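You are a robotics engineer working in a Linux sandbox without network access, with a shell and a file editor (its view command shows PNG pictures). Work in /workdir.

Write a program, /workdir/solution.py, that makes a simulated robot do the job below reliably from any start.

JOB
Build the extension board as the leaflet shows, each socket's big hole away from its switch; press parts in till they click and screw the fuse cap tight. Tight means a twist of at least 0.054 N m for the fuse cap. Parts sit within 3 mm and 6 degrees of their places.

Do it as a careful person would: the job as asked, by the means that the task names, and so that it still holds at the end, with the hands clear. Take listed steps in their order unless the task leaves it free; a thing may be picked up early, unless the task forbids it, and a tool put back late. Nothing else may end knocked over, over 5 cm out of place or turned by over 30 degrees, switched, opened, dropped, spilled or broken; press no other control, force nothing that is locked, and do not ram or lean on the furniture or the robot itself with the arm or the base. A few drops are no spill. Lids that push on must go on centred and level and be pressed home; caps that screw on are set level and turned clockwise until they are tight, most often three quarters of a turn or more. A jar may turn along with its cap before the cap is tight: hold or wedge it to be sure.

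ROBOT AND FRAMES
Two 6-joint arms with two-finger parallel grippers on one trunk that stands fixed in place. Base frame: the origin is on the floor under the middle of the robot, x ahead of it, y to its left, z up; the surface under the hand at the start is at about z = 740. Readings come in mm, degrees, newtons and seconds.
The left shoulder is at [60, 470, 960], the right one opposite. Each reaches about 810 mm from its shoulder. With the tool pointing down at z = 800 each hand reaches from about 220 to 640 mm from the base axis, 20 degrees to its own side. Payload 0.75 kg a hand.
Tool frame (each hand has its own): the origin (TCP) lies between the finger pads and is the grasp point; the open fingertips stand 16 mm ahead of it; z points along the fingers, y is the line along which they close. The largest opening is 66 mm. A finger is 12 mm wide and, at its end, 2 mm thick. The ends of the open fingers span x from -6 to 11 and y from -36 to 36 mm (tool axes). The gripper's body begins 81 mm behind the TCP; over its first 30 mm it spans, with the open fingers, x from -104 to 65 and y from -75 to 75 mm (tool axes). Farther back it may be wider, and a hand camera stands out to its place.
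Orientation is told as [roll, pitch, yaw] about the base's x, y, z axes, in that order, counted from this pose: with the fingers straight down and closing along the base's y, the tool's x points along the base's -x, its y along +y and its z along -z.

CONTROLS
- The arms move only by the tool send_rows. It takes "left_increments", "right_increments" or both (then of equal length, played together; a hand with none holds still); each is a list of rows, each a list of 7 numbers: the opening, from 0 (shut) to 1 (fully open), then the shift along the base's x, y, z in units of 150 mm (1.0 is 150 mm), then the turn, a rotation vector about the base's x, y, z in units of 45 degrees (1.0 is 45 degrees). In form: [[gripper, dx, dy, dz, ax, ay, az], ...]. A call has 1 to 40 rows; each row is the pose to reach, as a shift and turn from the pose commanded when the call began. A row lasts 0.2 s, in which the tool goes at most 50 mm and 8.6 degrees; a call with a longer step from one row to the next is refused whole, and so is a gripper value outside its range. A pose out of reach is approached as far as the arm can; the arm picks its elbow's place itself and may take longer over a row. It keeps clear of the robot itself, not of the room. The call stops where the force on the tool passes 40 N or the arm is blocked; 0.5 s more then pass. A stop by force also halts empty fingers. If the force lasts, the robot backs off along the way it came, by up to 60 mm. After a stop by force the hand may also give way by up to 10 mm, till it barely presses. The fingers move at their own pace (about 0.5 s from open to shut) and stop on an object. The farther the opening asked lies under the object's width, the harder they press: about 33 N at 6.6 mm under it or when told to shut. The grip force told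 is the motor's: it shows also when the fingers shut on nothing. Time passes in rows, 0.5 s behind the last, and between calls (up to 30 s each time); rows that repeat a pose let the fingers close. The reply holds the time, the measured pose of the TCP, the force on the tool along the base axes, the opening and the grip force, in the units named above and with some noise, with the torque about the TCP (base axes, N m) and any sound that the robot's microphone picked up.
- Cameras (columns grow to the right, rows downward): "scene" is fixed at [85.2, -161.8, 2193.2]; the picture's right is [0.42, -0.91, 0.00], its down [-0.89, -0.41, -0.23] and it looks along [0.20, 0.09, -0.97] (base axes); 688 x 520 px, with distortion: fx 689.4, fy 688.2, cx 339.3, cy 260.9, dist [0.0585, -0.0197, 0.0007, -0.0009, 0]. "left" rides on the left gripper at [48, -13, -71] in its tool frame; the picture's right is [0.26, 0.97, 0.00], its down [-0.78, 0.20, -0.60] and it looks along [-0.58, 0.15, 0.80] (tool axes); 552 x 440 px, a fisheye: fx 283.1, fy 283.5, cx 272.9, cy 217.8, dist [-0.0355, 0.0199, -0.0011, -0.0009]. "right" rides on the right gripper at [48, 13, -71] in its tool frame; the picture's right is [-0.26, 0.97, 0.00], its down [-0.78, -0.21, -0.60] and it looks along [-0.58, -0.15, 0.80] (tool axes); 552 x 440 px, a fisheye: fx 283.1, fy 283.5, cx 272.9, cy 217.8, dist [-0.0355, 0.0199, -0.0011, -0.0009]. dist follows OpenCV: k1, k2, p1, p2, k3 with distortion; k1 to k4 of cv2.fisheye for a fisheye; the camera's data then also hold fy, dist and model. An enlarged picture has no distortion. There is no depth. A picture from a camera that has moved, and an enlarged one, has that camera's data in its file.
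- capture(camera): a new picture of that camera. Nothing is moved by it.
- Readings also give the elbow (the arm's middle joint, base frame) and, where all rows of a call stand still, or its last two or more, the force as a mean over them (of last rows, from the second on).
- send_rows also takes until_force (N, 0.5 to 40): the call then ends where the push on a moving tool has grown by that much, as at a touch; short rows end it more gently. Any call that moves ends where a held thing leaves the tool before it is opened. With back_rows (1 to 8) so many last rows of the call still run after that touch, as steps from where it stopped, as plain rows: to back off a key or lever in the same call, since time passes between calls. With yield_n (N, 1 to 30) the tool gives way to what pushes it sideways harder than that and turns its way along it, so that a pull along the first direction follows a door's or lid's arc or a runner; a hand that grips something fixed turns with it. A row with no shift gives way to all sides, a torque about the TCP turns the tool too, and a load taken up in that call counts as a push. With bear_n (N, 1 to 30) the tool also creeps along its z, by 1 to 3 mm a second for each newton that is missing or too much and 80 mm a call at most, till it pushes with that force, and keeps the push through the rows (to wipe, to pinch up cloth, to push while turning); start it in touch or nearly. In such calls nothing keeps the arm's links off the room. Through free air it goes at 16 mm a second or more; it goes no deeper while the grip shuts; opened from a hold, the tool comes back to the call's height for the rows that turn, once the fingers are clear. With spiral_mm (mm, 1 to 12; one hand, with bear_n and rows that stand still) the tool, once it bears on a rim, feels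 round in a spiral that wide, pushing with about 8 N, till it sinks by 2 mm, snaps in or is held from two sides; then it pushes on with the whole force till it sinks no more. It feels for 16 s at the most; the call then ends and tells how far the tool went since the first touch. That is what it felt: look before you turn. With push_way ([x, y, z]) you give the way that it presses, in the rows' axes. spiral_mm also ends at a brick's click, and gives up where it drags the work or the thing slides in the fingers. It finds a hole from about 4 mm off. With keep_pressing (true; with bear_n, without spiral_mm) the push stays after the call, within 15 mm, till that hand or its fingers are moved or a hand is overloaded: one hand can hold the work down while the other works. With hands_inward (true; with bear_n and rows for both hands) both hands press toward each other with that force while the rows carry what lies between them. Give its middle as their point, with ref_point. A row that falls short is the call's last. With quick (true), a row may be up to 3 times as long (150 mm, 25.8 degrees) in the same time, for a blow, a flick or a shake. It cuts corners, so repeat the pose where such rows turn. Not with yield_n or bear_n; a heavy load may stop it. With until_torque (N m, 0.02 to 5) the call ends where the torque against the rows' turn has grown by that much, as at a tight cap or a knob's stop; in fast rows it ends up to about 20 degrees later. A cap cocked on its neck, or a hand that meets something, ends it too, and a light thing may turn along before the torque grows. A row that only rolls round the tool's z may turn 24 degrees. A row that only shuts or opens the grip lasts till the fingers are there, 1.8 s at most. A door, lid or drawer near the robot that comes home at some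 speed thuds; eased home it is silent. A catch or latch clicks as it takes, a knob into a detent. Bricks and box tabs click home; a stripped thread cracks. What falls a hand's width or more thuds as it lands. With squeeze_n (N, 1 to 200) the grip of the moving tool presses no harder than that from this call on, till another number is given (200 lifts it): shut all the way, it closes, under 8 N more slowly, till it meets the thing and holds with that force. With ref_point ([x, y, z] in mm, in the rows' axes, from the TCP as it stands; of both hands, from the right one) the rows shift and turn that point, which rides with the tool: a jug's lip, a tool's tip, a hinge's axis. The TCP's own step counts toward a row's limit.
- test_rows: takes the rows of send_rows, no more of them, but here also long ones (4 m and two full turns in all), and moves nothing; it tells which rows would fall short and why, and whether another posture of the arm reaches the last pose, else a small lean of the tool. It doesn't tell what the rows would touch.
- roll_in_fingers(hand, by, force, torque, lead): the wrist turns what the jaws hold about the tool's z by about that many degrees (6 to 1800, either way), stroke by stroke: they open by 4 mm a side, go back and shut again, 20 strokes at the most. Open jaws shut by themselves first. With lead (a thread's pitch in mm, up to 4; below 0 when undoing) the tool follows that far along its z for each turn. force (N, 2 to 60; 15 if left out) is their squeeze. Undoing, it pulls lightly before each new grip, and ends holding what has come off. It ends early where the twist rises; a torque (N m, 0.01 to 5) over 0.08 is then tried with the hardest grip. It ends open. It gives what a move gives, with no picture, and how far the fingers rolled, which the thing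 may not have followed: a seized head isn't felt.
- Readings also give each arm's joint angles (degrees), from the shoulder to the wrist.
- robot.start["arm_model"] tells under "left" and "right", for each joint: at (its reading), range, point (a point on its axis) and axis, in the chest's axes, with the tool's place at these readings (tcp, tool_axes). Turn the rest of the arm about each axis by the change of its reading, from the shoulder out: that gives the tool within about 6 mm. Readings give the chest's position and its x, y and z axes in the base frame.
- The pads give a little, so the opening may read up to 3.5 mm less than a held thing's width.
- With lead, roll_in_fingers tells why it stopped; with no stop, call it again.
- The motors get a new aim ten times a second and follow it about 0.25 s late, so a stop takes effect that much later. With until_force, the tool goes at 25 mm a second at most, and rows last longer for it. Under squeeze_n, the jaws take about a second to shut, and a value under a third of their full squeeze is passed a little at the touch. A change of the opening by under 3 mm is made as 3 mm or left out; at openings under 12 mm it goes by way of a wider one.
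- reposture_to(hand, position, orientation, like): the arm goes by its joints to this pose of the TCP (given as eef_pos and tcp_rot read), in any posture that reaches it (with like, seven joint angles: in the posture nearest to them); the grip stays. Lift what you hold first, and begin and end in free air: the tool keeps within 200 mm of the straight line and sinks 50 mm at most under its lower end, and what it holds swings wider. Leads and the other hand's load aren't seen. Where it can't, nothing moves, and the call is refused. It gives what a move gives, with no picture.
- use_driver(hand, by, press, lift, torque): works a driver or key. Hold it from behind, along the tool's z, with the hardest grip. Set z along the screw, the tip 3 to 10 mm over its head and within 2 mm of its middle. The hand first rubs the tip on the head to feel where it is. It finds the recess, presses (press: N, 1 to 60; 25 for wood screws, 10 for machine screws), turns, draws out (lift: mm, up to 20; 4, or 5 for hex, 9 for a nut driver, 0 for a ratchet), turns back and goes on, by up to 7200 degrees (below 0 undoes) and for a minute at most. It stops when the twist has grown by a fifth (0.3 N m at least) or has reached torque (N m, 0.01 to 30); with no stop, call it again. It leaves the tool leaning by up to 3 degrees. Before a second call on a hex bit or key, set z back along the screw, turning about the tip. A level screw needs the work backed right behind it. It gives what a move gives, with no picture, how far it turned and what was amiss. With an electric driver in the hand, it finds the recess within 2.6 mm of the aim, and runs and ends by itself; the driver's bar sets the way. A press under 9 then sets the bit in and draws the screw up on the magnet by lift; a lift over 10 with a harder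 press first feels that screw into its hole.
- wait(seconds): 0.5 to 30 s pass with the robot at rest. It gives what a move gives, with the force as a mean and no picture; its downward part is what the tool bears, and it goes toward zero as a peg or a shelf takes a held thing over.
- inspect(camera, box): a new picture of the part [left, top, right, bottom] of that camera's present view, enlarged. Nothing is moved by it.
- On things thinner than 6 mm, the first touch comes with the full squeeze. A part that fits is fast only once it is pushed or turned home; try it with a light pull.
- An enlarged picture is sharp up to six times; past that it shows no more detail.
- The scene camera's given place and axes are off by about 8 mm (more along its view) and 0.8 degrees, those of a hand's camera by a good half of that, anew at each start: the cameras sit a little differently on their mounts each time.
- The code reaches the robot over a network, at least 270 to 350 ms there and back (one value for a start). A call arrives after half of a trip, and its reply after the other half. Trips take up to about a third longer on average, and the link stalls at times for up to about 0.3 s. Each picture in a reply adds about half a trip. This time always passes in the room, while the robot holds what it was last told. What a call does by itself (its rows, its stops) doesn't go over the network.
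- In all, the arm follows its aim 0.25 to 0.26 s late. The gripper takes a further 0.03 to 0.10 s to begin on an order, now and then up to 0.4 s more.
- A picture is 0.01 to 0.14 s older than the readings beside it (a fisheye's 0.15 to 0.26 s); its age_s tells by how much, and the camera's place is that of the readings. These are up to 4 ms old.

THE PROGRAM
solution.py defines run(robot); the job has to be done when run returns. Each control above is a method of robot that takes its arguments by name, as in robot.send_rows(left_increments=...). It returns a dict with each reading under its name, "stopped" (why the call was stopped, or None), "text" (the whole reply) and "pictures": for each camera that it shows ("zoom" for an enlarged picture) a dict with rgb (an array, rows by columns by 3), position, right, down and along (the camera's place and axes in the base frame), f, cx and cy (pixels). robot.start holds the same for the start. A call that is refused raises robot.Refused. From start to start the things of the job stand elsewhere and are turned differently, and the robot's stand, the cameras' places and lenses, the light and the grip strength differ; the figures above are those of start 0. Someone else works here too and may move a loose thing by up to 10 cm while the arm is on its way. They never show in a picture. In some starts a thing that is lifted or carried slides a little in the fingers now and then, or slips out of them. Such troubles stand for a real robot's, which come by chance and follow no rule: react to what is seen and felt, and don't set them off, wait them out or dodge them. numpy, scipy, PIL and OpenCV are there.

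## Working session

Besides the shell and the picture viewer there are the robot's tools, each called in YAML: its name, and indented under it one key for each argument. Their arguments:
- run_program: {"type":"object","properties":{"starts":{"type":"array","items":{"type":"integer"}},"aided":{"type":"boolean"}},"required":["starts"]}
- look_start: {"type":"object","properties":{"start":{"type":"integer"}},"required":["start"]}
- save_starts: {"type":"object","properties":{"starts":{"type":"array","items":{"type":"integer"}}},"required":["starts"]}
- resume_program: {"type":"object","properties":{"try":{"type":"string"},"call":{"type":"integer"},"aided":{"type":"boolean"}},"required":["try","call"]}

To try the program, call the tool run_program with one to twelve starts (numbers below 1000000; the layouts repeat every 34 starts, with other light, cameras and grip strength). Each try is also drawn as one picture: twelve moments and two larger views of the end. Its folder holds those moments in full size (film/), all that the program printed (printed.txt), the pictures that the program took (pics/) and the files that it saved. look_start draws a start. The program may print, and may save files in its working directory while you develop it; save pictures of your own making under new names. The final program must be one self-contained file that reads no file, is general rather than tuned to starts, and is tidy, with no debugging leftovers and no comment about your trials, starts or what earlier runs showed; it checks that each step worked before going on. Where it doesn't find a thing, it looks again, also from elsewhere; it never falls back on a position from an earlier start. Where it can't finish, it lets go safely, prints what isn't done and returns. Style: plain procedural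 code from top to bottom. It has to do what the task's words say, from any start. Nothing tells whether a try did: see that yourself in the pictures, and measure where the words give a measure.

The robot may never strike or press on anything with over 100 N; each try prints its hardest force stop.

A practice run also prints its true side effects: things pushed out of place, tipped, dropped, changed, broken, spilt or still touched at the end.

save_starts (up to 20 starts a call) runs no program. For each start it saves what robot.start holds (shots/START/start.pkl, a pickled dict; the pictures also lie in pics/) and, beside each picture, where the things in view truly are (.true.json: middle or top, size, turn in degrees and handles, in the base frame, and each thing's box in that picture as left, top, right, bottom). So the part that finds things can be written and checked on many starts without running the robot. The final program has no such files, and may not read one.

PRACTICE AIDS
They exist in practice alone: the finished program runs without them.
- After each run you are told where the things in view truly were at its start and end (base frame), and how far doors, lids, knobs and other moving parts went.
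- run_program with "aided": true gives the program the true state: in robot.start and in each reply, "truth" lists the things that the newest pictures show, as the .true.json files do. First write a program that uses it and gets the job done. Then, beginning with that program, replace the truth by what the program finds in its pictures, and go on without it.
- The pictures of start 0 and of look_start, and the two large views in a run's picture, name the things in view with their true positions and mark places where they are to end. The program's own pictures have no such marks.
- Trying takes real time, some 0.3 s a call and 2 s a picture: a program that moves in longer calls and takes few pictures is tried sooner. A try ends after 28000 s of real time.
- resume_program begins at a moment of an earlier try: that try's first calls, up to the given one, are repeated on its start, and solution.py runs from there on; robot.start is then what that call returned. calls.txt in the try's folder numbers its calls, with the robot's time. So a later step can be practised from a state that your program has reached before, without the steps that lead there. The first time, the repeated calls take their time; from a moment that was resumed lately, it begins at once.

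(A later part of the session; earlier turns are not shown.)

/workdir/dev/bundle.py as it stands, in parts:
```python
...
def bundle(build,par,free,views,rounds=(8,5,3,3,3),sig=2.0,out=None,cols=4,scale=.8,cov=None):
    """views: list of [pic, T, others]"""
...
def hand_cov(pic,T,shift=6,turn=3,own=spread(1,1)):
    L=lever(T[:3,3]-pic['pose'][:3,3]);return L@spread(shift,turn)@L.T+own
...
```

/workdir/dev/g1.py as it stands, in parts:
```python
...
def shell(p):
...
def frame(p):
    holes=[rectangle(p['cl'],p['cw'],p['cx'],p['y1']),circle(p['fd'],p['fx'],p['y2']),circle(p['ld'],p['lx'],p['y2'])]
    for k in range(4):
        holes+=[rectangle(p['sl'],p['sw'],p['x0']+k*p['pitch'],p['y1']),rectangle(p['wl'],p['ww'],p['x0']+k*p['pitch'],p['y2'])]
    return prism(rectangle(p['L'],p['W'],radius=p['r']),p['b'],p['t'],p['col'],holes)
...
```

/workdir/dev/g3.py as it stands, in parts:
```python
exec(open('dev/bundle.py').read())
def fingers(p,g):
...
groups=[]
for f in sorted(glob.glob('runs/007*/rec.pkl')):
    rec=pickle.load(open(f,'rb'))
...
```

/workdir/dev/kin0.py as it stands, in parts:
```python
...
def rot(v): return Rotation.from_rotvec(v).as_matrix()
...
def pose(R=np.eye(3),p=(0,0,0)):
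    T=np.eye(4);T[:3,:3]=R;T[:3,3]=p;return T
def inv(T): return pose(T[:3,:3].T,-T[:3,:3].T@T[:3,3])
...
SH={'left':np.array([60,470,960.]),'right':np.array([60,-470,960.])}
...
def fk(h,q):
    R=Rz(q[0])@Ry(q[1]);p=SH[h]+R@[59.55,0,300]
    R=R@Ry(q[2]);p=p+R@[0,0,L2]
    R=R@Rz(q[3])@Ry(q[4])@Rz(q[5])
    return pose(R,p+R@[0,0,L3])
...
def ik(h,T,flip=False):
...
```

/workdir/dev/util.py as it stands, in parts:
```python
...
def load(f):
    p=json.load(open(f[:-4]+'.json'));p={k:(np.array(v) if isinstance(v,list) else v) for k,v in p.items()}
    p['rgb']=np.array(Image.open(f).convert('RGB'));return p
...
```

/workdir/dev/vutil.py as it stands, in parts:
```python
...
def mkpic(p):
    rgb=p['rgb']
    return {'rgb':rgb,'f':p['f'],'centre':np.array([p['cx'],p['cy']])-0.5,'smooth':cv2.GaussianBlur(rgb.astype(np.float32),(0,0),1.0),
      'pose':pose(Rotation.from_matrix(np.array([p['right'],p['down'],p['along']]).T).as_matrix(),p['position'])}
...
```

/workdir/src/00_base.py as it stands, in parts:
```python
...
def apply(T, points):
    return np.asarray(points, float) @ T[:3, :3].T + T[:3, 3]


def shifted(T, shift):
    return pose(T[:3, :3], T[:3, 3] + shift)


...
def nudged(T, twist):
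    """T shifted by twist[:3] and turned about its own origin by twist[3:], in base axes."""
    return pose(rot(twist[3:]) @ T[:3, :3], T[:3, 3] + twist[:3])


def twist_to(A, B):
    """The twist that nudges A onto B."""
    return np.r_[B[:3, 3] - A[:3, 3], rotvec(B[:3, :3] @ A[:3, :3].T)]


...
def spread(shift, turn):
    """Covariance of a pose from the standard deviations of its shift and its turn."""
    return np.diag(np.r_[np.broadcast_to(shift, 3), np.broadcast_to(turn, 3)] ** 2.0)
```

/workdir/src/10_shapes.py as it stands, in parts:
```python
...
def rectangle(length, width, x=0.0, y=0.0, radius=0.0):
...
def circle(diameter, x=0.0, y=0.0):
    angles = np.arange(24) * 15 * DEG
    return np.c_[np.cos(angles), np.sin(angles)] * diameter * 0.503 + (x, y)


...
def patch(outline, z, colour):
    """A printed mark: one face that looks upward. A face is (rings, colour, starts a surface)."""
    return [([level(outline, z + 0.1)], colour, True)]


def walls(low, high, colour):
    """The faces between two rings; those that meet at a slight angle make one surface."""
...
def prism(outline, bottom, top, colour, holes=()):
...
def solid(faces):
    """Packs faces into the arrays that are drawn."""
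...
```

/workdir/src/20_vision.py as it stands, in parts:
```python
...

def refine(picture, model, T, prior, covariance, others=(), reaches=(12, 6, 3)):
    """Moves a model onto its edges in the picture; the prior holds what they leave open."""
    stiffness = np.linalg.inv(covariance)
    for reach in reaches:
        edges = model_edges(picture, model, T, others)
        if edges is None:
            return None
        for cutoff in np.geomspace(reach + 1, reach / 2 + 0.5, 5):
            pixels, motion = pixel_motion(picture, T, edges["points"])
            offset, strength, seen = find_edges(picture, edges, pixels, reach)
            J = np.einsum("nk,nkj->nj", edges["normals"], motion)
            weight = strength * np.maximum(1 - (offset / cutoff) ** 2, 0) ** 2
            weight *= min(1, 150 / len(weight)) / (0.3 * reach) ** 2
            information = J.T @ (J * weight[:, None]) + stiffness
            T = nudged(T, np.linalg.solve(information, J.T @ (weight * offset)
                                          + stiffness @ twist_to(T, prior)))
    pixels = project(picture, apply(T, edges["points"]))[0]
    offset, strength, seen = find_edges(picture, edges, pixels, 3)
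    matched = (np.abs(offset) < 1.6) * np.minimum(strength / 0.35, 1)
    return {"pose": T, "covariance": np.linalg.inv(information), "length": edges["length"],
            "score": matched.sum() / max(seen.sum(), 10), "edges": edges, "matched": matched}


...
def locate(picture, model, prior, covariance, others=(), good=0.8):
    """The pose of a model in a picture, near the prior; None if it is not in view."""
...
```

View /workdir/start0/pics/000_scene.png

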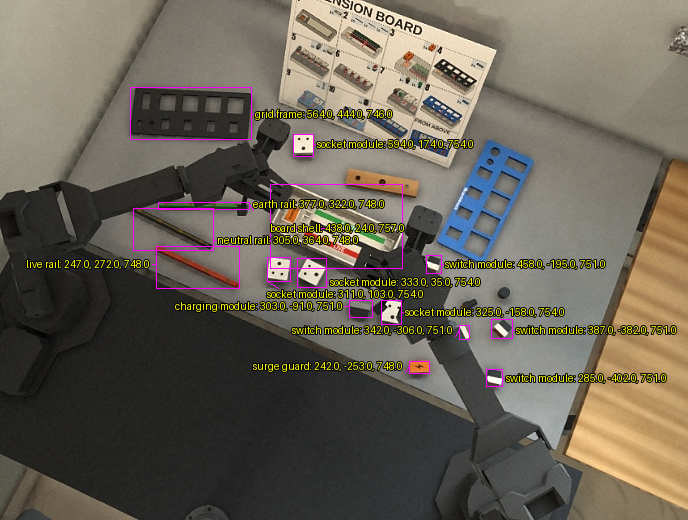

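```bash
cd /workdir; cat > src/15_parts.py <<'EOF'
# ---------------------------------------------------------------- the parts
# The board's frame has its origin under the middle of the shell, x along its length away from the
# surge guard and y toward the sockets. Each part's frame has its origin under its middle.

COLUMNS = (-56, -4, 48, 100)
RAIL_PLACES = {"live rail": (-27, "red"), "neutral rail": (0, "dark"), "earth rail": (27, "green")}


def shell_faces():
    faces = prism(rectangle(268, 112, radius=4.8), 0, 34, "ivory", [rectangle(260.3, 104.3)])
    faces += prism(rectangle(260.8, 104.8), 0.5, 6, "ivory")
    for y, colour in RAIL_PLACES.values():
        faces += patch(rectangle(168, 12, 20, y), 6, colour)
        for end in (1, -1):
            faces += prism(rectangle(3, 18.5, 20 + end * 102, y), 6, 13, "ivory")
            for side in (1, -1):
                faces += prism(rectangle(14, 2.8, 20 + end * 93.7, y + side * 8), 6, 13, "ivory")
    faces += prism(rectangle(30.7, 46.5, -108), 6, 12, "ivory", [rectangle(25, 41, -108)])
    return faces + patch(rectangle(22, 36, -108), 6, "orange")


def rail_faces(colour):
    faces = prism(rectangle(200, 12), 0, 2.5, colour) + prism(rectangle(196, 8.3), 2.5, 15, colour)
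    faces += patch(rectangle(188, 2), 15, "brass")
    for k in range(4):
        faces += prism(rectangle(9, 5.7, (k - 1.5) * 52), 15, 16, "brass")
    return faces


def plate_holes(socket, switch, charger, holder, lamp):
    holes = [rectangle(*charger, -106, 24), circle(holder, -113, -30), circle(lamp, -86, -30)]
    for x in COLUMNS:
        holes += [rectangle(*socket, x, 24), rectangle(*switch, x, -30)]
    return holes


def module_faces(body, head, colour, top=28):
    return prism(rectangle(*body), 0, 16, "dark") + prism(rectangle(*head, radius=1.2), 16, top, colour)


def block_faces():
    return prism(rectangle(153, 36, radius=1.5), 0, 16, "wood",
                 [circle(11.6, -54), circle(15.6, 0), circle(8.3, 54)])


def finger_faces(opening):
    """The two fingers in the tool's frame."""
    faces = []
    for side in (1, -1):
        rings = []
        for x0, x1, y0, y1, z in ((-2.2, 7.8, 0, 1.7, 16), (-13.4, 13.5, 3.1, 15.6, -14)):
            low, high = sorted((side * (opening / 2 + y0), side * (opening / 2 + y1)))
            rings.append(np.array([(x1, high, z), (x0, high, z), (x0, low, z), (x1, low, z)]))
        faces += walls(rings[1], rings[0], "black") + [([rings[0]], "black", True)]
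    return faces


FACES = {
    "shell": shell_faces(),
    **{name: rail_faces(colour) for name, (_, colour) in RAIL_PLACES.items()},
    "surge guard": prism(rectangle(24, 40), 0, 16, "orange"),
    "frame": prism(rectangle(268, 112, radius=4.5), 4, 11, "dark",
                   plate_holes((37, 41), (19, 26), (19, 41), 15, 11)),
    "charger": module_faces((18, 40), (22, 45), "grey"),
    "socket": module_faces((36, 40), (44, 45), "white") + patch(circle(8.3, 0, 11.8), 28, "black")
    + patch(circle(5.9, 9.5, -10.4), 28, "black") + patch(circle(5.9, -9.5, -10.4), 28, "black"),
    "switch": module_faces((18, 25), (22, 30), "white", 27.5) + prism(rectangle(15.4, 24.3), 27.5, 28.5, "rocker"),
    "holder": prism(circle(14), 0, 16, "dark") + prism(circle(20), 16, 28, "dark")
    + prism(circle(12), 28, 36, "brass") + patch(circle(7), 36, "black"),
    "lamp": prism(circle(10), 0, 16, "dark") + prism(circle(14), 16, 30, "green"),
    "cover": prism(rectangle(268, 112, radius=4.8), 0, 10, "blue",
                   plate_holes((45.4, 46.4), (23.4, 31.4), (23.4, 46.4), 21, 15)),
    "fuse": prism(circle(6), 0, 32, "steel"),
    "cap": prism(circle(23.5), 0, 23.7, "dark"),
    "block": block_faces(),
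}
MODELS = {name: solid(faces) for name, faces in FACES.items()}


EOF
cat > dev/a1.py <<'EOF'
exec(open('dev/bundle.py').read())
out={}
for f in sorted(glob.glob('runs/007*/rec.pkl')):
    rec=pickle.load(open(f,'rb'));log=pickle.load(open(f.replace('rec','log'),'rb'))
    S=rec[0][6];T=at(*S['centre'][:2],740,S['yaw'])
    rows=[]
    for name,h,Tr,Tc,p,g,_ in rec:
        if name!='shell': continue
        pic=mkpic(p)
        fit=locate(pic,MODELS['shell'],T,hand_cov(pic,T,8,3))
        if not fit: continue
        fit=refine(pic,MODELS['shell'],fit['pose'],fit['pose'],spread(20,5),reaches=(3,2))
        L=[l for l in log if l[0]==h and np.allclose(l[1][-1],Tc)][0]
        rows.append(dict(h=h,read=Tr,cmd=Tc,cam=pic['pose'],seen=fit['pose'],cov=fit['covariance'],score=fit['score'],r=L[2],path=L[1]))
    out[f]=(T,rows)
    print(f,np.round([r['score'] for r in rows],1))
pickle.dump(out,open('dev/a1.pkl','wb'))
EOF
time python3 dev/a1.py
```

```text
runs/007_start0/rec.pkl [0.8 0.7 0.8 0.7 0.8 0.8 0.9 0.8 0.8 0.9 0.8 0.8 0.8 0.8 0.8 0.8 0.8 0.9 0.8 0.8 0.8 0.7 0.8 0.8 0.8 0.9 0.7 0.9 0.9 0.8 0.6 0.7 0.9 0.9 0.8 0.8 0.9 0.8 0.9 0.7 0.6 0.9 0.8 0.7 0.7 0.8 0.9 0.8]
runs/007_start13/rec.pkl [0.8 0.8 0.8 0.8 0.8 0.8 0.8 0.8 0.9 0.8 0.8 0.9 0.9 0.9 0.8 0.9 0.8 0.8 0.9 0.9 0.8 0.8 0.8 0.8 0.8 0.9 0.5 0.9 0.8 0.8 0.6 0.7 0.9 0.9 0.8 0.8 0.8 0.9 0.8 0.6 0.7 0.8 0.7 0.6 0.8 0.9 0.9 0.9]
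runs/007_start2/rec.pkl [0.9 0.8 0.8 0.8 0.8 0.8 0.8 0.7 0.9 0.8 0.8 0.8 0.8 0.9 0.9 0.8 0.8 0.9 0.8 0.8 0.8 0.8 0.8 0.8 0.7 0.7 0.8 0.9 0.8 0.8 0.8 0.9 0.8 0.8 0.6 0.8 0.7 0.7 0.7 0.8 0.8 0.9 0.8 0.8 0.8 0.8 0.9 0.8]
runs/007_start27/rec.pkl [0.8 0.8 0.8 0.8 0.8 0.8 0.8 0.8 0.9 0.9 0.9 0.9 0.9 0.9 0.8 0.9 0.8 0.9 0.8 0.8 0.9 0.9 0.8 0.8 0.8 0.7 0.8 0.9 0.8 0.8 0.9 0.9 0.8 0.9 0.8 0.9 0.8 0.7 0.8 0.8 0.7 0.8 0.9 0.8 0.9 0.9 0.9 0.8]
runs/007_start30/rec.pkl [0.9 0.8 0.8 0.7 0.7 0.8 0.8 0.8 0.8 0.7 0.8 0.8 0.8 0.8 0.8 0.8 0.7 0.8 0.7 0.8 0.9 0.9 0.8 0.6 0.8 0.8 0.9 0.7 0.8 0.9 0.8 0.6 0.8 0.9 0.9 0.8 0.9 0.8 0.9 0.8 0.7 0.7 0.7 0.8 0.7 0.8 0.9 0.8]
runs/007_start6/rec.pkl [0.9 0.8 0.8 0.8 0.8 0.8 0.8 0.9 0.8 0.8 0.8 0.8 0.9 0.8 0.9 0.9 0.8 0.8 0.8 0.6 0.9 0.8 0.8 0.8 0.7 0.6 0.8 0.8 0.9 0.7 0.7 0.7 0.9 0.8 0.8 0.8 0.8 0.8 0.8 0.9 0.7 0.9 0.7 0.8 0.7 0.8 0.7 0.9]
real	1m2.733s
user	1m1.865s
sys	0m1.008s
```

```bash
cd /workdir; cat > dev/a2.py <<'EOF'
exec(open('dev/bundle.py').read())
import importlib.util
sp=importlib.util.spec_from_file_location('k','dev/kin0.py');K=importlib.util.module_from_spec(sp);sp.loader.exec_module(K)
from scipy.optimize import least_squares
D=pickle.load(open('dev/a1.pkl','rb'))
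def chain(h,q):
    axes=[];pts=[];R=np.eye(3);p=K.SH[h].copy()
    for i,(ax,off) in enumerate(((2,(0,0,0)),(1,(59.55,0,300)),(1,(0,0,300)),(2,(0,0,0)),(1,(0,0,0)),(2,(0,0,199.8)))):
        axes.append(R[:,ax]);pts.append(p.copy());R=R@rot(np.eye(3)[ax]*q[i]);p=p+R@off
    return np.array(axes),np.array(pts),pose(R,p)
def grav(h,q):
    a,p,T=chain(h,q)
    ms=[(1.5,(p[1]+p[2])/2,2),(1.2,(p[2]+p[3])/2,3),(.6,p[3],4),(.9,apply(T,(0,0,-120)),6)]
    return np.array([sum(m*9.81*np.dot(np.cross(c-p[i],-UP),a[i])/1000 for m,c,n in ms if n>i) for i in range(6)])
if __name__=='__main__':
  for f,(T,rows) in D.items():
    for h in HANDS:
        R=[r for r in rows if r['h']==h]
        # raw error of the tool
        E=np.array([twist_to(r['read'],T@inv(r['seen'])@r['read']) for r in R])
        print(f[8:16],h,'raw mean',E.mean(0),'sd',E.std(0))
        for r in R:
            r['q']=K.ik(h,r['read']);r['qc']=K.ik(h,r['cmd']);r['X']=inv(r['read'])@r['cam'];r['g']=grav(h,r['q'])
        def res(x,mode):
            out=[]
            S=nudged(T,x[:6])
            for r in R:
                dq=x[12:18].copy()
                if mode>=1: dq=dq+x[18:24]*r['g']
                if mode>=2: dq=dq+x[24:30]*np.sign(r['qc']-r['q'])
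                if mode>=3: dq=dq+x[30:36]*(r['q']-np.array([0,20,90,0,50,0]))/100
                cam=K.fk(h,r['q']+dq)@nudged(r['X'],x[6:12])
                out.append(twist_to(r['read'],cam@inv(r['X']))-twist_to(r['read'],S@inv(r['seen'])@r['read']))
            return np.array(out)
        for mode in range(4):
            pr=np.r_[1/np.array([.5,.5,.3,.05,.05,.4]),1/np.array([4,4,4,.5,.5,.5]),np.ones(6)/3,np.ones(18)/1]
            s=least_squares(lambda x:np.r_[(res(x,mode)/[.7,.7,.7,.2,.2,.2]).ravel(),x*pr],np.zeros(36),loss='soft_l1',max_nfev=8)
            x=s.x
            print('  ',mode,'rms',res(x,mode).std(0),'cam',x[6:12],'dq',x[12:18],*([x[18:24]] if mode==1 else [x[24:30]] if mode==2 else [x[30:]] if mode==3 else []))
EOF
time python3 dev/a2.py
```

```text
_start0/ left raw mean [ 3.52  0.17 -3.54  4.76 -2.83 -4.77] sd [4.   2.56 4.06 0.54 0.77 1.03]
   0 rms [1.06 1.41 0.77 0.19 0.25 0.2 ] cam [ 0.08  1.74  1.23 -0.38 -0.16 -0.07] dq [-1.28  1.12 -1.4   5.14  2.16  1.67]
   1 rms [2.99 1.87 3.39 0.59 0.71 0.67] cam [-0.09  0.14  0.08 -0.66 -0.21  1.44] dq [-0.33  0.11 -0.03  2.83  0.42  1.57] [-0.    0.07 -0.08 -0.17  0.03  0.  ]
   2 rms [2.97 2.31 4.65 0.65 0.88 0.73] cam [-0.07  0.14  0.07 -0.61 -0.07  1.19] dq [-0.26  0.14  0.01  2.48  0.44  1.32] [ 0.06 -0.42  0.23  0.37  0.17 -0.16]
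   3 rms [2.44 1.67 4.03 0.72 0.81 0.82] cam [-0.09  0.16  0.08 -0.58 -0.11  1.18] dq [-0.31  0.21  0.03  2.51  0.42  1.31] [-0.08 -0.15  0.12  0.21  0.01 -0.27]
_start0/ right raw mean [-6.82  6.4   4.7   0.78 -2.01  0.93] sd [4.47 4.69 2.19 0.47 1.43 0.85]
   0 rms [2.97 1.34 1.51 0.2  1.37 0.11] cam [ 0.17  2.56 -2.03  0.15 -0.02 -1.05] dq [ 0.98 -0.85  1.42 -1.24 -2.79  0.72]
   1 rms [3.8  3.65 2.18 0.28 1.4  0.58] cam [ 0.09  0.29 -0.08 -0.14 -0.09 -0.2 ] dq [ 0.93 -0.18 -0.03 -0.51 -0.81  0.02] [-0.   -0.01 -0.02  0.09 -0.1   0.  ]
   2 rms [3.68 3.08 1.56 0.28 1.39 0.55] cam [ 0.17  0.21 -0.1   0.13  0.03 -0.17] dq [ 0.89 -0.19 -0.03 -0.48 -0.95 -0.04] [ 0.09  0.06  0.3  -0.04  0.05  0.03]
   3 rms [3.92 3.61 1.54 0.37 1.49 0.7 ] cam [ 0.05  0.1  -0.02 -0.03 -0.07 -0.12] dq [ 0.62 -0.06 -0.02 -0.17 -0.32 -0.05] [ 0.4   0.05 -0.05 -0.02 -0.   -0.1 ]
_start13 left raw mean [ 5.97  2.67 -7.44  0.44  2.24 -3.5 ] sd [4.78 6.18 2.04 1.41 1.11 0.79]
   0 rms [1.85 1.86 0.72 0.22 0.31 0.09] cam [-4.38  2.54  2.36 -0.06  0.11  1.83] dq [ 0.98  1.32 -1.44 -2.24  2.43  3.29]
   1 rms [4.47 5.9  2.31 1.17 1.03 0.74] cam [-0.11  0.07  0.03  0.08  0.    0.38] dq [ 0.22  0.06  0.01 -0.06  0.18  0.42] [-0.    0.06 -0.   -0.05  0.03  0.  ]
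   2 rms [5.31 4.12 1.95 1.07 0.94 0.69] cam [-0.09  0.07  0.03  0.08  0.    0.32] dq [ 0.25  0.06  0.01 -0.04  0.16  0.36] [ 0.29 -0.02 -0.22 -0.06  0.16 -0.05]
   3 rms [5.2  4.03 1.91 1.06 0.96 0.69] cam [-0.09  0.07  0.03  0.08  0.    0.32] dq [ 0.21  0.06  0.01 -0.05  0.15  0.36] [-0.17 -0.04  0.05  0.06 -0.02 -0.05]
_start13 right raw mean [ 4.84 -4.98 -0.14 -2.35  1.15  1.03] sd [3.56 3.03 1.18 0.63 0.52 0.76]
   0 rms [1.31 1.13 0.65 0.26 0.33 0.07] cam [-2.   -0.55  0.37 -0.02  0.19 -0.61] dq [-0.6   0.43 -0.86  0.09  2.36 -0.75]
   1 rms [0.72 0.78 0.65 0.29 0.3  0.08] cam [-3.21 -0.89  0.05 -0.08  0.29 -0.68] dq [-0.63  0.17  0.2   0.15  2.51 -0.96] [ 0.    0.03 -0.2  -0.19  0.15  0.  ]
   2 rms [2.28 1.7  0.69 0.26 0.36 0.24] cam [-0.58 -0.33  0.02  0.17  0.07 -0.48] dq [-0.66 -0.06 -0.04 -0.14  1.61 -0.66] [ 0.08 -0.   -0.01  0.    0.14  0.06]
   3 rms [2.31 1.8  0.62 0.34 0.41 0.34] cam [-0.33 -0.17 -0.01  0.11  0.23 -0.44] dq [-0.36 -0.06 -0.03 -0.2   1.09 -0.52] [-0.43  0.05 -0.12  0.12  0.07  0.09]
_start2/ left raw mean [ 3.58 10.35  7.05  2.52  1.76 -1.31] sd [3.01 2.88 1.43 1.13 0.79 0.94]
   0 rms [1.62 1.68 0.69 0.32 0.39 0.1 ] cam [ 1.79  1.62 -1.66 -0.46  0.57 -0.18] dq [ 0.81 -0.41 -0.58  0.41  2.93  1.55]
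   1 rms [2.78 2.38 1.33 0.94 0.65 0.73] cam [-0.07  0.11 -0.07 -0.22  0.29  0.33] dq [ 0.93 -0.09 -0.01  0.59  0.65  0.42] [-0.   -0.09  0.13 -0.02  0.05  0.  ]
   2 rms [1.99 2.35 1.38 0.93 0.67 0.82] cam [-0.07  0.1  -0.07 -0.2   0.28  0.32] dq [ 0.93 -0.09 -0.02  0.56  0.65  0.39] [-0.23  0.03 -0.13  0.13 -0.01 -0.12]
   3 rms [2.02 2.11 1.36 0.92 0.68 0.82] cam [-0.06  0.1  -0.07 -0.19  0.28  0.33] dq [ 0.83 -0.09 -0.02  0.54  0.64  0.4 ] [-0.43  0.05 -0.08  0.03  0.01 -0.07]
_start2/ right raw mean [ 5.23  0.92 -2.21 -1.37  0.07 -0.68] sd [3.18 4.36 1.95 0.52 0.45 0.28]
   0 rms [0.4  0.73 0.76 0.14 0.26 0.08] cam [-6.55 -2.46  2.68  0.6   0.62  0.08] dq [ 0.12  0.24 -0.26 -0.89  0.71  0.77]
   1 rms [3.13 4.39 1.67 0.31 0.27 0.15] cam [-0.25 -0.01  0.04  0.4   0.27  0.12] dq [-0.41  0.03 -0.02 -0.34  0.35  0.17] [ 0.    0.07 -0.2  -0.06  0.06  0.  ]
   2 rms [2.65 4.17 2.03 0.47 0.36 0.21] cam [-0.18 -0.04  0.03  0.33  0.29  0.12] dq [-0.47  0.01 -0.02 -0.3   0.27  0.12] [0.14 0.05 0.34 0.09 0.06 0.05]
   3 rms [2.65 4.05 2.13 0.49 0.37 0.24] cam [-0.17 -0.03  0.03  0.31  0.28  0.1 ] dq [-0.36  0.01 -0.02 -0.27  0.26  0.11] [-0.29 -0.   -0.01  0.04  0.02  0.02]
_start27 left raw mean [-8.33 -1.14  7.3   2.61 -3.29 -3.3 ] sd [6.09 8.22 2.84 0.5  0.48 0.66]
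   0 rms [4.55 5.87 1.01 0.24 0.25 0.13] cam [ 2.73 -0.63 -1.13 -0.19 -0.06  0.11] dq [-1.63 -1.51  1.38  3.79 -0.44  0.25]
   1 rms [6.18 8.65 2.9  0.53 0.51 0.61] cam [ 0.1  -0.05 -0.03 -0.13  0.05  0.44] dq [-0.61  0.02  0.07  0.59 -0.04  0.42] [-0.   -0.13  0.24  0.04 -0.01  0.  ]
   2 rms [5.77 7.61 2.58 0.67 0.69 0.67] cam [ 0.15 -0.04 -0.05 -0.26  0.05  0.67] dq [-0.83 -0.08  0.01  0.89 -0.06  0.68] [-0.12 -0.11 -0.03  0.43  0.13 -0.04]
   3 rms [5.71 7.41 2.56 0.67 0.7  0.67] cam [ 0.15 -0.03 -0.05 -0.26  0.05  0.65] dq [-0.75 -0.08  0.01  0.88 -0.06  0.66] [ 0.43  0.05 -0.07 -0.06  0.02 -0.07]
_start27 right raw mean [ 3.26 -3.91 -4.78 -2.65 -0.19  1.41] sd [1.93 2.29 2.41 0.39 0.93 0.56]
   0 rms [0.98 0.87 0.83 0.19 0.46 0.1 ] cam [ 1.49 -0.27  0.08 -0.42  0.49  0.19] dq [ 0.06  0.83 -0.93 -1.79  1.69 -0.36]
   1 rms [1.73 2.29 2.   0.42 0.87 0.55] cam [ 0.01 -0.01 -0.    0.01  0.03 -0.06] dq [-0.12 -0.    0.01 -0.13  0.03 -0.07] [-0.    0.02  0.06 -0.    0.01  0.  ]
   2 rms [1.93 1.98 2.05 0.42 0.88 0.58] cam [ 0.   -0.01 -0.    0.01  0.03 -0.06] dq [-0.1  -0.    0.01 -0.11  0.03 -0.06] [-0.09  0.   -0.02  0.02  0.02 -0.01]
   3 rms [1.9  1.99 2.05 0.42 0.88 0.58] cam [ 0.01 -0.01 -0.    0.01  0.02 -0.06] dq [-0.1  -0.    0.01 -0.11  0.03 -0.06] [-0.05  0.   -0.01  0.01  0.   -0.01]
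_start30 left raw mean [ 0.23  0.97 10.61 -3.54  1.98  2.28] sd [3.88 3.63 2.53 0.45 0.86 0.86]
   0 rms [1.17 1.52 1.09 0.24 0.27 0.13] cam [-3.7   0.61 -2.98  0.08 -0.05  0.21] dq [ 1.18 -1.22  0.94 -4.26 -1.02  0.14]
   1 rms [3.38 3.12 3.12 0.58 0.89 0.66] cam [-0.08  0.06 -0.05  0.35 -0.1  -0.64] dq [ 0.29 -0.18 -0.04 -1.33 -0.09 -0.62] [-0.   -0.08  0.07  0.02  0.01  0.  ]
   2 rms [3.5  2.76 2.8  0.6  0.76 0.72] cam [-0.06  0.05 -0.04  0.35 -0.09 -0.58] dq [ 0.28 -0.12 -0.01 -1.28 -0.11 -0.56] [ 0.06  0.29 -0.17 -0.4   0.07  0.17]
   3 rms [3.49 2.79 2.69 0.61 0.75 0.73] cam [-0.06  0.05 -0.04  0.35 -0.09 -0.58] dq [ 0.26 -0.11 -0.01 -1.28 -0.11 -0.56] [-0.06  0.08 -0.07 -0.02 -0.02  0.1 ]
_start30 right raw mean [ 1.19 -1.61 -0.19 -0.12  0.12  2.39] sd [1.69 1.33 1.02 0.6  0.93 0.31]
   0 rms [0.45 0.51 0.68 0.21 0.28 0.07] cam [ 0.64 -2.23 -0.77 -0.26  0.55 -0.05] dq [-0.3  -0.01  0.08  0.8  -0.35 -3.05]
   1 rms [0.47 0.48 0.65 0.2  0.27 0.08] cam [ 0.62 -2.21 -1.27 -0.25  0.58 -0.05] dq [-0.28 -0.11  0.26  0.76 -0.23 -3.03] [ 0.    0.01 -0.04 -0.16 -0.44  0.  ]
   2 rms [0.6  0.64 0.8  0.2  0.3  0.1 ] cam [ 0.46 -1.27 -0.21 -0.21  0.5  -0.65] dq [-0.25 -0.17 -0.05  0.7  -0.31 -1.96] [-0.06 -0.01 -0.06  0.04  0.11  0.  ]
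   3 rms [0.6  0.64 0.81 0.2  0.3  0.09] cam [ 0.41 -1.25 -0.15 -0.22  0.49 -0.67] dq [-0.33 -0.14 -0.04  0.7  -0.3  -1.96] [ 0.15  0.02 -0.01 -0.12  0.08  0.03]
_start6/ left raw mean [ -5.16 -11.72   2.23   0.92  -3.02  -2.44] sd [3.61 3.74 3.17 1.17 0.55 0.79]
   0 rms [1.56 1.13 1.17 0.37 0.28 0.12] cam [-0.64 -1.09 -0.21  0.46  0.04  0.19] dq [-2.03 -0.14  0.08  3.3  -1.54 -0.81]
   1 rms [1.71 1.24 1.27 0.42 0.28 0.15] cam [-0.43 -0.88 -0.11  0.55  0.03  0.21] dq [-1.88 -0.34 -0.04  3.05 -1.38 -0.58] [ 0.    0.02  0.01  0.23 -0.22  0.  ]
   2 rms [1.17 1.23 1.15 0.31 0.32 0.13] cam [-0.08 -0.7  -0.15  0.28  0.12 -0.01] dq [-1.92 -0.39 -0.08  3.05 -1.69 -0.59] [ 0.16  0.07  0.22 -0.03 -0.15  0.11]
   3 rms [1.35 1.15 1.34 0.4  0.34 0.2 ] cam [-0.04 -0.41 -0.07  0.31  0.15  0.05] dq [-1.44 -0.26  0.01  2.72 -1.44 -0.28] [ 0.8   0.17 -0.19 -0.26  0.17 -0.03]
_start6/ right raw mean [ 1.98 -7.44  0.73 -0.07  2.76 -1.65] sd [2.25 2.53 1.64 0.43 0.39 0.68]
   0 rms [0.75 0.6  0.97 0.21 0.36 0.16] cam [ 3.3   1.04 -0.56  0.22  0.1   0.04] dq [-0.87 -0.07 -0.28  1.69  1.65  0.23]
   1 rms [0.89 0.9  1.03 0.2  0.35 0.13] cam [ 2.75  0.91 -0.44  0.26  0.07  0.05] dq [-0.88 -0.15 -0.1   1.72  1.69  0.26] [ 0.    0.01 -0.04  0.63  0.32  0.  ]
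   2 rms [1.28 1.7  1.1  0.22 0.36 0.22] cam [ 1.54  0.45 -0.23  0.28  0.16  0.19] dq [-0.81 -0.12 -0.07  1.57  1.41  0.27] [ 0.    0.01  0.04 -0.11  0.04  0.08]
   3 rms [1.35 1.65 1.08 0.25 0.37 0.15] cam [ 1.51  0.48 -0.24  0.28  0.16  0.16] dq [-0.74 -0.08 -0.05  1.61  1.3   0.27] [-0.14  0.1  -0.12 -0.17  0.01  0.19]
real	1m0.698s
user	1m0.763s
sys	0m0.076s
```

```bash
cd /workdir; cat > dev/a3.py <<'EOF'
exec(open('dev/a2.py').read().split("if __name__")[0])
HE=pickle.load(open('dev/handeye.pkl','rb'))
def fit(T,RR,mode):
    # unknowns: shell(6) + per hand 36
    n=6+2*36
    def res(x):
        out=[];S=nudged(T,x[:6])
        for r in RR:
            y=x[6:42] if r['h']=='left' else x[42:]
            dq=y[6:12].copy()
            if 'g' in mode: dq=dq+y[12:18]*r['g']
            if 'b' in mode: dq=dq+y[18:24]*np.sign(r['qc']-r['q'])
            if 's' in mode: dq=dq+y[24:30]*(r['q']-np.array([0,20,90,0,50,0]))/100
            F=K.fk(r['h'],r['q']+dq)
            if 'p' in mode:
                F=shifted(F,y[30:33]);F=pose(rot([y[33],y[34],0]),K.SH[r['h']])@pose(np.eye(3),-K.SH[r['h']])@F
            cam=F@nudged(r['X'],y[:6])
            out.append(twist_to(S,cam@inv(r['cam'])@r['seen']))
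        return np.array(out)
    ph=np.r_[4,4,4,.5,.5,.5,2,2,2,4,4,4,np.ones(6)*.3,np.ones(6)*.3,np.ones(6),3,3,3,.3,.3,1]
    pr=1/np.r_[.5,.5,.3,.05,.05,.4,ph,ph]
    x=np.zeros(n);W=[np.linalg.cholesky(np.linalg.inv(r['cov']*4+spread(.4,.08))).T for r in RR]
    J=None
    for it in range(8):
        e=res(x)
        if it in(0,2): J=np.stack([(res(x+np.eye(n)[k]*1e-3)-e)/1e-3 for k in range(n)],-1)
        H=np.diag(pr**2);g=-pr**2*x;ch=[]
        for Wi,ei,Ji in zip(W,e,J):
            c=np.sum((Wi@ei)**2);w=1/(1+c/20) if it>1 else 1;ch.append(c)
            H=H+w*(Wi@Ji).T@(Wi@Ji);g=g-w*(Wi@Ji).T@(Wi@ei)
        x=x+np.linalg.solve(H,g)
    return x,res(x),np.array(ch)
for f,(T,rows) in D.items():
    for r in rows:
        h=r['h'];r['q']=K.ik(h,r['read']);r['qc']=K.ik(h,r['cmd']);r['X']=inv(r['read'])@r['cam'];r['g']=grav(h,r['q'])
    print(f)
    for mode in ('','g','b','gb','gbsp'):
        x,e,ch=fit(T,rows,mode)
        print('  %5s'%mode,'mad',np.median(np.abs(e),0)*1.48,'chi',np.median(ch).round(1),'shell',x[:6])
        if mode in('gb',):
            for h,y in (('left',x[6:42]),('right',x[42:])):
                X=[r for r in rows if r['h']==h][0]['X']
                print('      cam',y[:6],'fing',twist_to(X,inv(HE[f,h])@X),'dq',y[6:12]);print('       g',y[12:18],'b',y[18:24])
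print(np.array([r['g'] for r in rows]).mean(0),np.array([r['g'] for r in rows]).std(0))
EOF
time python3 dev/a3.py
```

```text
runs/007_start0/rec.pkl
        mad [0.53 0.51 0.55 0.27 0.26 0.15] chi 5.7 shell [-0.62  5.06 -0.49 -0.09  0.08  0.7 ]
      g mad [0.53 0.46 0.39 0.3  0.32 0.13] chi 4.8 shell [-0.39  3.48 -0.4  -0.12  0.07  0.61]
      b mad [0.38 0.57 0.42 0.29 0.3  0.15] chi 5.9 shell [-0.21  4.45 -0.47 -0.09  0.07  0.64]
     gb mad [0.41 0.47 0.35 0.29 0.32 0.15] chi 4.4 shell [-0.25  3.35 -0.37 -0.11  0.07  0.58]
      cam [-0.05  1.82  2.34 -0.24  0.04  0.07] fing [-0.37  0.75  2.31 -0.37 -0.34 -0.3 ] dq [-1.01  0.88  0.01  4.98  1.92  1.63]
       g [ 0.   -0.   -0.18 -0.44 -0.02  0.  ] b [-0.02 -0.02 -0.05 -0.03 -0.04  0.02]
      cam [-0.19  3.89 -6.58  0.3  -0.09 -0.03] fing [-0.77  4.42 -4.27  0.74 -0.19  0.61] dq [ 1.17 -0.24 -0.06 -1.22 -2.66  0.11]
       g [ 0.    0.02  0.12 -0.03 -0.58  0.  ] b [ 0.02 -0.01  0.01 -0.03  0.02 -0.02]
   gbsp mad [0.24 0.22 0.33 0.19 0.21 0.08] chi 1.4 shell [ 0.05  0.25 -0.03 -0.01  0.    0.43]
runs/007_start13/rec.pkl
        mad [0.21 0.35 0.36 0.22 0.33 0.06] chi 2.7 shell [-2.73  0.02  0.04  0.17 -0.16  0.14]
      g mad [0.27 0.36 0.42 0.17 0.32 0.09] chi 2.8 shell [-2.01 -0.24 -0.14  0.15 -0.15  0.12]
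      b mad [0.33 0.35 0.39 0.21 0.33 0.08] chi 2.7 shell [-2.52 -0.18  0.01  0.16 -0.16  0.12]
     gb mad [0.31 0.38 0.44 0.18 0.32 0.06] chi 2.3 shell [-1.95 -0.28 -0.12  0.15 -0.15  0.11]
      cam [-4.75  2.38 10.52  0.2   0.28  0.07] fing [ 3.28  5.01 -2.75  2.82  0.1   4.05] dq [ 0.91  0.44 -0.45 -2.27  2.53  5.29]
       g [ 0.   -0.02 -0.07 -0.12 -0.21  0.  ] b [-0.   -0.   -0.01 -0.03 -0.03  0.02]
      cam [-4.09 -0.94 -1.79 -0.15  0.3  -0.03] fing [-4.61 -0.01 -2.14 -0.09  0.21  0.17] dq [-0.49  0.66 -0.16  0.04  2.45 -1.89]
       g [ 0.    0.   -0.13 -0.16  0.12  0.  ] b [ 0.03 -0.01 -0.01  0.01  0.01  0.02]
   gbsp mad [0.19 0.24 0.35 0.14 0.33 0.07] chi 1.4 shell [-0.3  -0.05 -0.02  0.01 -0.03  0.08]
runs/007_start2/rec.pkl
        mad [0.45 0.37 0.42 0.22 0.32 0.09] chi 3.6 shell [-3.01  1.55 -0.32  0.03 -0.1   0.21]
      g mad [0.4  0.37 0.42 0.15 0.34 0.07] chi 2.2 shell [-1.99  0.51 -0.4  -0.01 -0.09  0.21]
      b mad [0.47 0.47 0.37 0.17 0.32 0.09] chi 2.7 shell [-2.58  1.21 -0.37  0.03 -0.1   0.17]
     gb mad [0.37 0.39 0.37 0.14 0.3  0.08] chi 2.2 shell [-1.93  0.49 -0.37 -0.   -0.09  0.18]
      cam [ 1.48  2.87 -8.99 -0.24  0.72  0.04] fing [ 0.73  3.79 -9.34  0.06  0.4   0.14] dq [ 0.74  1.13 -0.4   0.38  3.38  1.82]
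       g [ 0.   -0.01 -0.2  -0.63 -0.07  0.  ] b [-0.01  0.   -0.01 -0.05  0.   -0.03]
      cam [-6.67 -2.54  2.62  0.61  0.66  0.02] fing [-7.03 -2.63  3.2   0.87  0.5   0.34] dq [ 0.28  0.19  0.01 -0.9   0.71  0.86]
       g [ 0.    0.01 -0.06 -0.06 -0.    0.  ] b [-0.   -0.    0.   -0.03  0.   -0.  ]
   gbsp mad [0.24 0.33 0.4  0.12 0.29 0.07] chi 1.4 shell [-0.26  0.   -0.05  0.   -0.02  0.18]
runs/007_start27/rec.pkl
        mad [0.28 0.3  0.33 0.23 0.31 0.12] chi 3.5 shell [-1.01 -1.86 -0.54  0.01  0.03 -0.74]
      g mad [0.26 0.31 0.33 0.21 0.3  0.11] chi 3.2 shell [-0.91 -1.31 -0.45  0.02  0.02 -0.69]
      b mad [0.28 0.25 0.38 0.23 0.31 0.15] chi 3.0 shell [-0.99 -1.79 -0.51  0.01  0.02 -0.75]
     gb mad [0.32 0.31 0.27 0.21 0.27 0.12] chi 2.9 shell [-0.85 -1.27 -0.44  0.02  0.02 -0.71]
      cam [  9.69  -2.59 -10.83  -0.26  -0.19   0.01] fing [ 6.91 -3.72 -3.43 -2.61 -1.09 -0.45] dq [-1.74  0.26 -0.33  4.29 -0.44  0.59]
       g [ 0.    0.02 -0.01 -0.09  0.08  0.  ] b [ 0.01 -0.   -0.01 -0.02 -0.   -0.01]
      cam [ 2.54 -0.67  0.13 -0.37  0.58  0.02] fing [ 2.65 -0.51  1.37  0.01  0.17  0.17] dq [ 0.12  0.68  0.42 -1.92  1.96 -0.1 ]
       g [ 0.    0.02 -0.26 -0.34 -0.16  0.  ] b [ 0.01 -0.01 -0.   -0.05  0.    0.02]
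   gbsp mad [0.23 0.19 0.32 0.16 0.2  0.07] chi 1.5 shell [-0.02 -0.04 -0.03 -0.   -0.   -0.56]
runs/007_start30/rec.pkl
        mad [0.32 0.42 0.52 0.21 0.32 0.08] chi 3.1 shell [ 2.54 -1.87  0.04  0.04 -0.04 -0.14]
      g mad [0.28 0.34 0.44 0.25 0.34 0.07] chi 3.1 shell [ 1.57 -1.07  0.24  0.06 -0.06 -0.07]
      b mad [0.23 0.34 0.41 0.22 0.32 0.08] chi 3.2 shell [ 2.03 -1.39  0.18  0.05 -0.06 -0.1 ]
     gb mad [0.27 0.32 0.44 0.26 0.33 0.07] chi 3.0 shell [ 1.55 -1.06  0.25  0.06 -0.06 -0.09]
      cam [-3.28  1.55 -7.51  0.13 -0.22  0.01] fing [-4.13  1.87 -6.1  -0.15 -0.05 -0.62] dq [ 1.01 -0.74 -0.42 -4.08 -0.94  0.27]
       g [ 0.    0.02  0.13  0.12 -0.3   0.  ] b [ 0.01 -0.   -0.    0.01  0.01  0.04]
      cam [ 1.16 -2.35  0.52 -0.25  0.43  0.  ] fing [-0.5  -1.08  1.25  0.21  0.38  0.53] dq [-0.43 -0.41  0.39  0.71 -0.41 -3.15]
       g [ 0.    0.01 -0.01  0.07 -0.05  0.  ] b [ 0.01 -0.   -0.01  0.    0.01 -0.  ]
   gbsp mad [0.22 0.14 0.33 0.13 0.25 0.08] chi 1.1 shell [ 0.19 -0.1  -0.02  0.01 -0.01 -0.11]
runs/007_start6/rec.pkl
        mad [0.61 0.44 0.75 0.2  0.47 0.1 ] chi 5.0 shell [ 2.21 -3.3   0.05 -0.   -0.08 -0.44]
      g mad [0.59 0.47 0.61 0.2  0.42 0.1 ] chi 3.9 shell [ 0.86 -2.09  0.09  0.02 -0.1  -0.36]
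      b mad [0.73 0.51 0.49 0.19 0.49 0.11] chi 4.5 shell [ 1.74 -2.92  0.11 -0.   -0.08 -0.38]
     gb mad [0.54 0.44 0.63 0.18 0.4  0.1 ] chi 3.7 shell [ 0.84 -1.91  0.05  0.03 -0.1  -0.34]
      cam [-2.04 -1.99 -0.96  0.34 -0.16  0.01] fing [-2.54 -1.01 -0.97  0.31  0.07  0.06] dq [-2.37 -0.62 -0.54  3.72 -1.88 -1.37]
       g [0.   0.04 0.15 0.94 0.01 0.  ] b [ 0.03 -0.01 -0.01  0.05  0.03  0.05]
      cam [ 3.74  0.91 -1.07  0.09 -0.04  0.  ] fing [ 2.96  1.85 -1.1   0.29 -0.12  0.69] dq [-1.04 -0.13  0.73  1.76  1.86  0.53]
       g [ 0.    0.01 -0.18  0.15 -0.15  0.  ] b [-0.01  0.02 -0.    0.03  0.04  0.02]
   gbsp mad [0.3  0.27 0.45 0.14 0.33 0.07] chi 2.2 shell [ 0.11 -0.1  -0.02  0.   -0.02 -0.25]
[ 0.   13.97  5.95  0.01  0.16 -0.  ] [0.   1.91 0.44 0.16 0.1  0.  ]
real	0m48.944s
user	0m49.035s
sys	0m0.079s
```

```bash
cd /workdir; cat > dev/a4.py <<'EOF'
exec(open('dev/a3.py').read().split("for f,(T,rows) in D.items():")[0])
for f,(T,rows) in D.items():
    for r in rows:
        h=r['h'];r['q']=K.ik(h,r['read']);r['qc']=K.ik(h,r['cmd']);r['X']=inv(r['read'])@r['cam'];r['g']=grav(h,r['q'])
    print(f)
    for mode in ('p','s','gp','sp'):
        x,e,ch=fit(T,rows,mode)
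        print('  %5s'%mode,'mad',np.median(np.abs(e),0)*1.48,'chi',np.median(ch).round(1),'shell',x[:6])
        if mode in('p','sp'):
            for h,y in (('left',x[6:42]),('right',x[42:])):
                X=[r for r in rows if r['h']==h][0]['X']
                if mode=='p': print('      cam',y[:6],'fing',twist_to(X,inv(HE[f,h])@X),'dq',y[6:12],'p',y[30:35])
                else: print('      s',y[24:30],'p',y[30:35])
EOF
time python3 dev/a4.py
```

```text
runs/007_start0/rec.pkl
      p mad [0.29 0.25 0.38 0.2  0.22 0.07] chi 1.7 shell [ 0.03  0.28 -0.04 -0.01  0.    0.46]
      cam [ 1.37  1.73  1.7  -0.24 -0.26 -0.  ] fing [-0.37  0.75  2.31 -0.37 -0.34 -0.3 ] dq [-1.17  0.34 -0.    4.95  1.79  1.6 ] p [ 4.84 -6.58  1.51  0.13 -0.03]
      cam [-0.28  3.66 -4.31  0.15 -0.09 -0.04] fing [-0.77  4.42 -4.27  0.74 -0.19  0.61] dq [ 0.77  0.42 -0.05 -1.02 -2.72 -0.18] p [-6.01 -3.4   2.06 -0.27 -0.29]
      s mad [0.34 0.38 0.38 0.29 0.33 0.13] chi 4.3 shell [-0.36  2.52 -0.38 -0.11  0.07  0.6 ]
     gp mad [0.27 0.23 0.38 0.19 0.23 0.07] chi 1.8 shell [ 0.03  0.27 -0.03 -0.01  0.    0.45]
     sp mad [0.3  0.25 0.4  0.19 0.25 0.06] chi 1.7 shell [ 0.03  0.25 -0.04 -0.01  0.    0.44]
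      s [-0.33 -0.04  0.09  0.17 -0.04  0.01] p [ 4.33 -5.7   2.45  0.25  0.07]
      s [-0.06  0.25  0.21  0.12  0.32  0.02] p [-5.56 -3.24  1.34 -0.29 -0.28]
runs/007_start13/rec.pkl
      p mad [0.19 0.29 0.33 0.17 0.36 0.06] chi 1.7 shell [-0.31 -0.05 -0.01  0.01 -0.02  0.09]
      cam [-4.23  2.08 10.18  0.13  0.16  0.07] fing [ 3.28  5.01 -2.75  2.82  0.1   4.05] dq [ 0.69 -0.09 -0.37 -2.16  2.42  5.09] p [ 5.86  0.8   0.48 -0.28  0.44]
      cam [-3.94 -0.74 -1.74 -0.11  0.24 -0.02] fing [-4.61 -0.01 -2.14 -0.09  0.21  0.17] dq [-0.22  0.22 -0.25  0.12  2.42 -1.62] p [ 5.45  1.    0.26 -0.15 -0.09]
      s mad [0.33 0.35 0.42 0.19 0.37 0.08] chi 2.6 shell [-1.6  -0.22 -0.16  0.14 -0.15  0.17]
     gp mad [0.19 0.26 0.34 0.16 0.36 0.06] chi 1.7 shell [-0.32 -0.05 -0.    0.01 -0.02  0.08]
     sp mad [0.21 0.26 0.35 0.16 0.34 0.07] chi 1.6 shell [-0.31 -0.05 -0.02  0.01 -0.03  0.08]
      s [-0.18  0.05  0.16  0.14  0.17  0.  ] p [ 5.61  1.27  0.65 -0.22  0.47]
      s [0.01 0.35 0.4  0.15 0.33 0.05] p [ 5.4   0.56  1.04 -0.13 -0.11]
runs/007_start2/rec.pkl
      p mad [0.28 0.27 0.46 0.13 0.29 0.08] chi 1.6 shell [-0.31  0.05 -0.03  0.01 -0.02  0.19]
      cam [ 2.2   2.76 -9.58 -0.24  0.51 -0.01] fing [ 0.73  3.79 -9.34  0.06  0.4   0.14] dq [ 0.34  0.52 -0.2   0.31  2.99  1.48] p [ 8.66 -1.84  0.96 -0.14 -0.17]
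      cam [-6.36 -2.6   3.05  0.57  0.56  0.03] fing [-7.03 -2.63  3.2   0.87  0.5   0.34] dq [ 0.32  0.13 -0.16 -0.88  0.67  0.91] p [ 2.63 -0.05  1.84 -0.15  0.13]
      s mad [0.33 0.31 0.43 0.16 0.37 0.1 ] chi 2.1 shell [-1.67  0.11 -0.4  -0.02 -0.1   0.26]
     gp mad [0.28 0.29 0.44 0.13 0.28 0.08] chi 1.5 shell [-0.29  0.03 -0.04  0.01 -0.02  0.19]
     sp mad [0.26 0.31 0.44 0.12 0.28 0.08] chi 1.5 shell [-0.27  0.   -0.05  0.01 -0.02  0.18]
      s [-0.27 -0.04  0.35  0.06  0.02  0.02] p [ 6.83 -0.19  3.78 -0.13 -0.19]
      s [0.02 0.05 0.05 0.07 0.11 0.02] p [ 2.78  0.04  1.58 -0.16  0.13]
runs/007_start27/rec.pkl
      p mad [0.22 0.23 0.34 0.16 0.18 0.07] chi 1.6 shell [-0.04 -0.06 -0.02 -0.   -0.   -0.56]
      cam [ 9.82 -2.21 -9.68 -0.15 -0.24  0.02] fing [ 6.91 -3.72 -3.43 -2.61 -1.09 -0.45] dq [-1.43  0.4  -0.43  4.18 -0.46  0.74] p [-2.01 -0.96  1.53  0.27 -0.12]
      cam [ 3.05 -0.53  0.47 -0.39  0.36  0.02] fing [ 2.65 -0.51  1.37  0.01  0.17  0.17] dq [ 0.24  0.47 -0.31 -1.9   1.78 -0.08] p [ 3.48  3.    0.83 -0.06 -0.05]
      s mad [0.32 0.29 0.28 0.22 0.28 0.13] chi 3.1 shell [-0.69 -1.08 -0.4   0.01  0.03 -0.68]
     gp mad [0.2  0.27 0.3  0.16 0.18 0.07] chi 1.7 shell [-0.04 -0.04 -0.03 -0.   -0.   -0.54]
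     sp mad [0.21 0.28 0.3  0.16 0.19 0.08] chi 1.7 shell [-0.03 -0.04 -0.04 -0.   -0.   -0.55]
      s [ 0.04  0.16  0.06 -0.   -0.02  0.02] p [-1.97 -1.    1.63  0.28 -0.11]
      s [-0.13  0.32  0.34  0.04  0.13  0.  ] p [ 3.03  2.38  1.98 -0.07 -0.05]
runs/007_start30/rec.pkl
      p mad [0.25 0.21 0.35 0.17 0.26 0.08] chi 1.4 shell [ 0.18 -0.11 -0.03  0.01 -0.01 -0.09]
      cam [-3.92  1.27 -5.81  0.04 -0.09 -0.01] fing [-4.13  1.87 -6.1  -0.15 -0.05 -0.62] dq [ 1.17  0.37 -0.72 -3.99 -0.85  0.47] p [-5.52  4.27  2.12 -0.28  0.18]
      cam [ 1.03 -2.13  0.69 -0.17  0.46 -0.01] fing [-0.5  -1.08  1.25  0.21  0.38  0.53] dq [-0.37 -0.14  0.14  0.67 -0.41 -3.11] p [-0.95 -0.14  0.75  0.02  0.15]
      s mad [0.31 0.23 0.41 0.31 0.35 0.07] chi 2.8 shell [ 1.12 -0.67  0.29  0.08 -0.05 -0.09]
     gp mad [0.24 0.19 0.37 0.15 0.25 0.08] chi 1.3 shell [ 0.18 -0.11 -0.02  0.01 -0.01 -0.09]
     sp mad [0.21 0.16 0.37 0.15 0.24 0.09] chi 1.2 shell [ 0.19 -0.11 -0.03  0.01 -0.01 -0.09]
      s [-0.16  0.18  0.22  0.2   0.24 -0.02] p [-5.59  4.51  1.4  -0.16  0.27]
      s [-0.07  0.4   0.45  0.14  0.34  0.01] p [-1.11 -0.6   1.12 -0.01  0.17]
runs/007_start6/rec.pkl
      p mad [0.31 0.35 0.4  0.15 0.36 0.09] chi 2.1 shell [ 0.18 -0.13 -0.02  0.   -0.03 -0.25]
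      cam [-2.75 -1.87 -0.51  0.36  0.04  0.01] fing [-2.54 -1.01 -0.97  0.31  0.07  0.06] dq [-1.93  0.05 -1.04  3.69 -1.5  -0.97] p [-7.49  2.37 -0.25  0.36  0.47]
      cam [ 4.06  0.93 -1.28  0.21 -0.06  0.01] fing [ 2.96  1.85 -1.1   0.29 -0.12  0.69] dq [-1.02 -0.21 -0.22  1.55  1.76  0.45] p [1.06 2.21 2.54 0.02 0.64]
      s mad [0.47 0.38 0.6  0.2  0.42 0.1 ] chi 3.6 shell [ 0.36 -1.61  0.08  0.02 -0.09 -0.42]
     gp mad [0.29 0.32 0.37 0.14 0.35 0.09] chi 2.1 shell [ 0.13 -0.12 -0.02  0.   -0.03 -0.25]
     sp mad [0.33 0.31 0.41 0.15 0.34 0.08] chi 2.3 shell [ 0.12 -0.11 -0.02 -0.   -0.02 -0.25]
      s [-0.    0.26 -0.11 -0.21  0.08  0.05] p [-5.78  1.84 -1.    0.28  0.38]
      s [ 0.11  0.29  0.21 -0.31  0.23  0.03] p [1.48 2.12 3.15 0.26 0.45]
real	0m32.905s
user	0m32.891s
sys	0m0.088s
```

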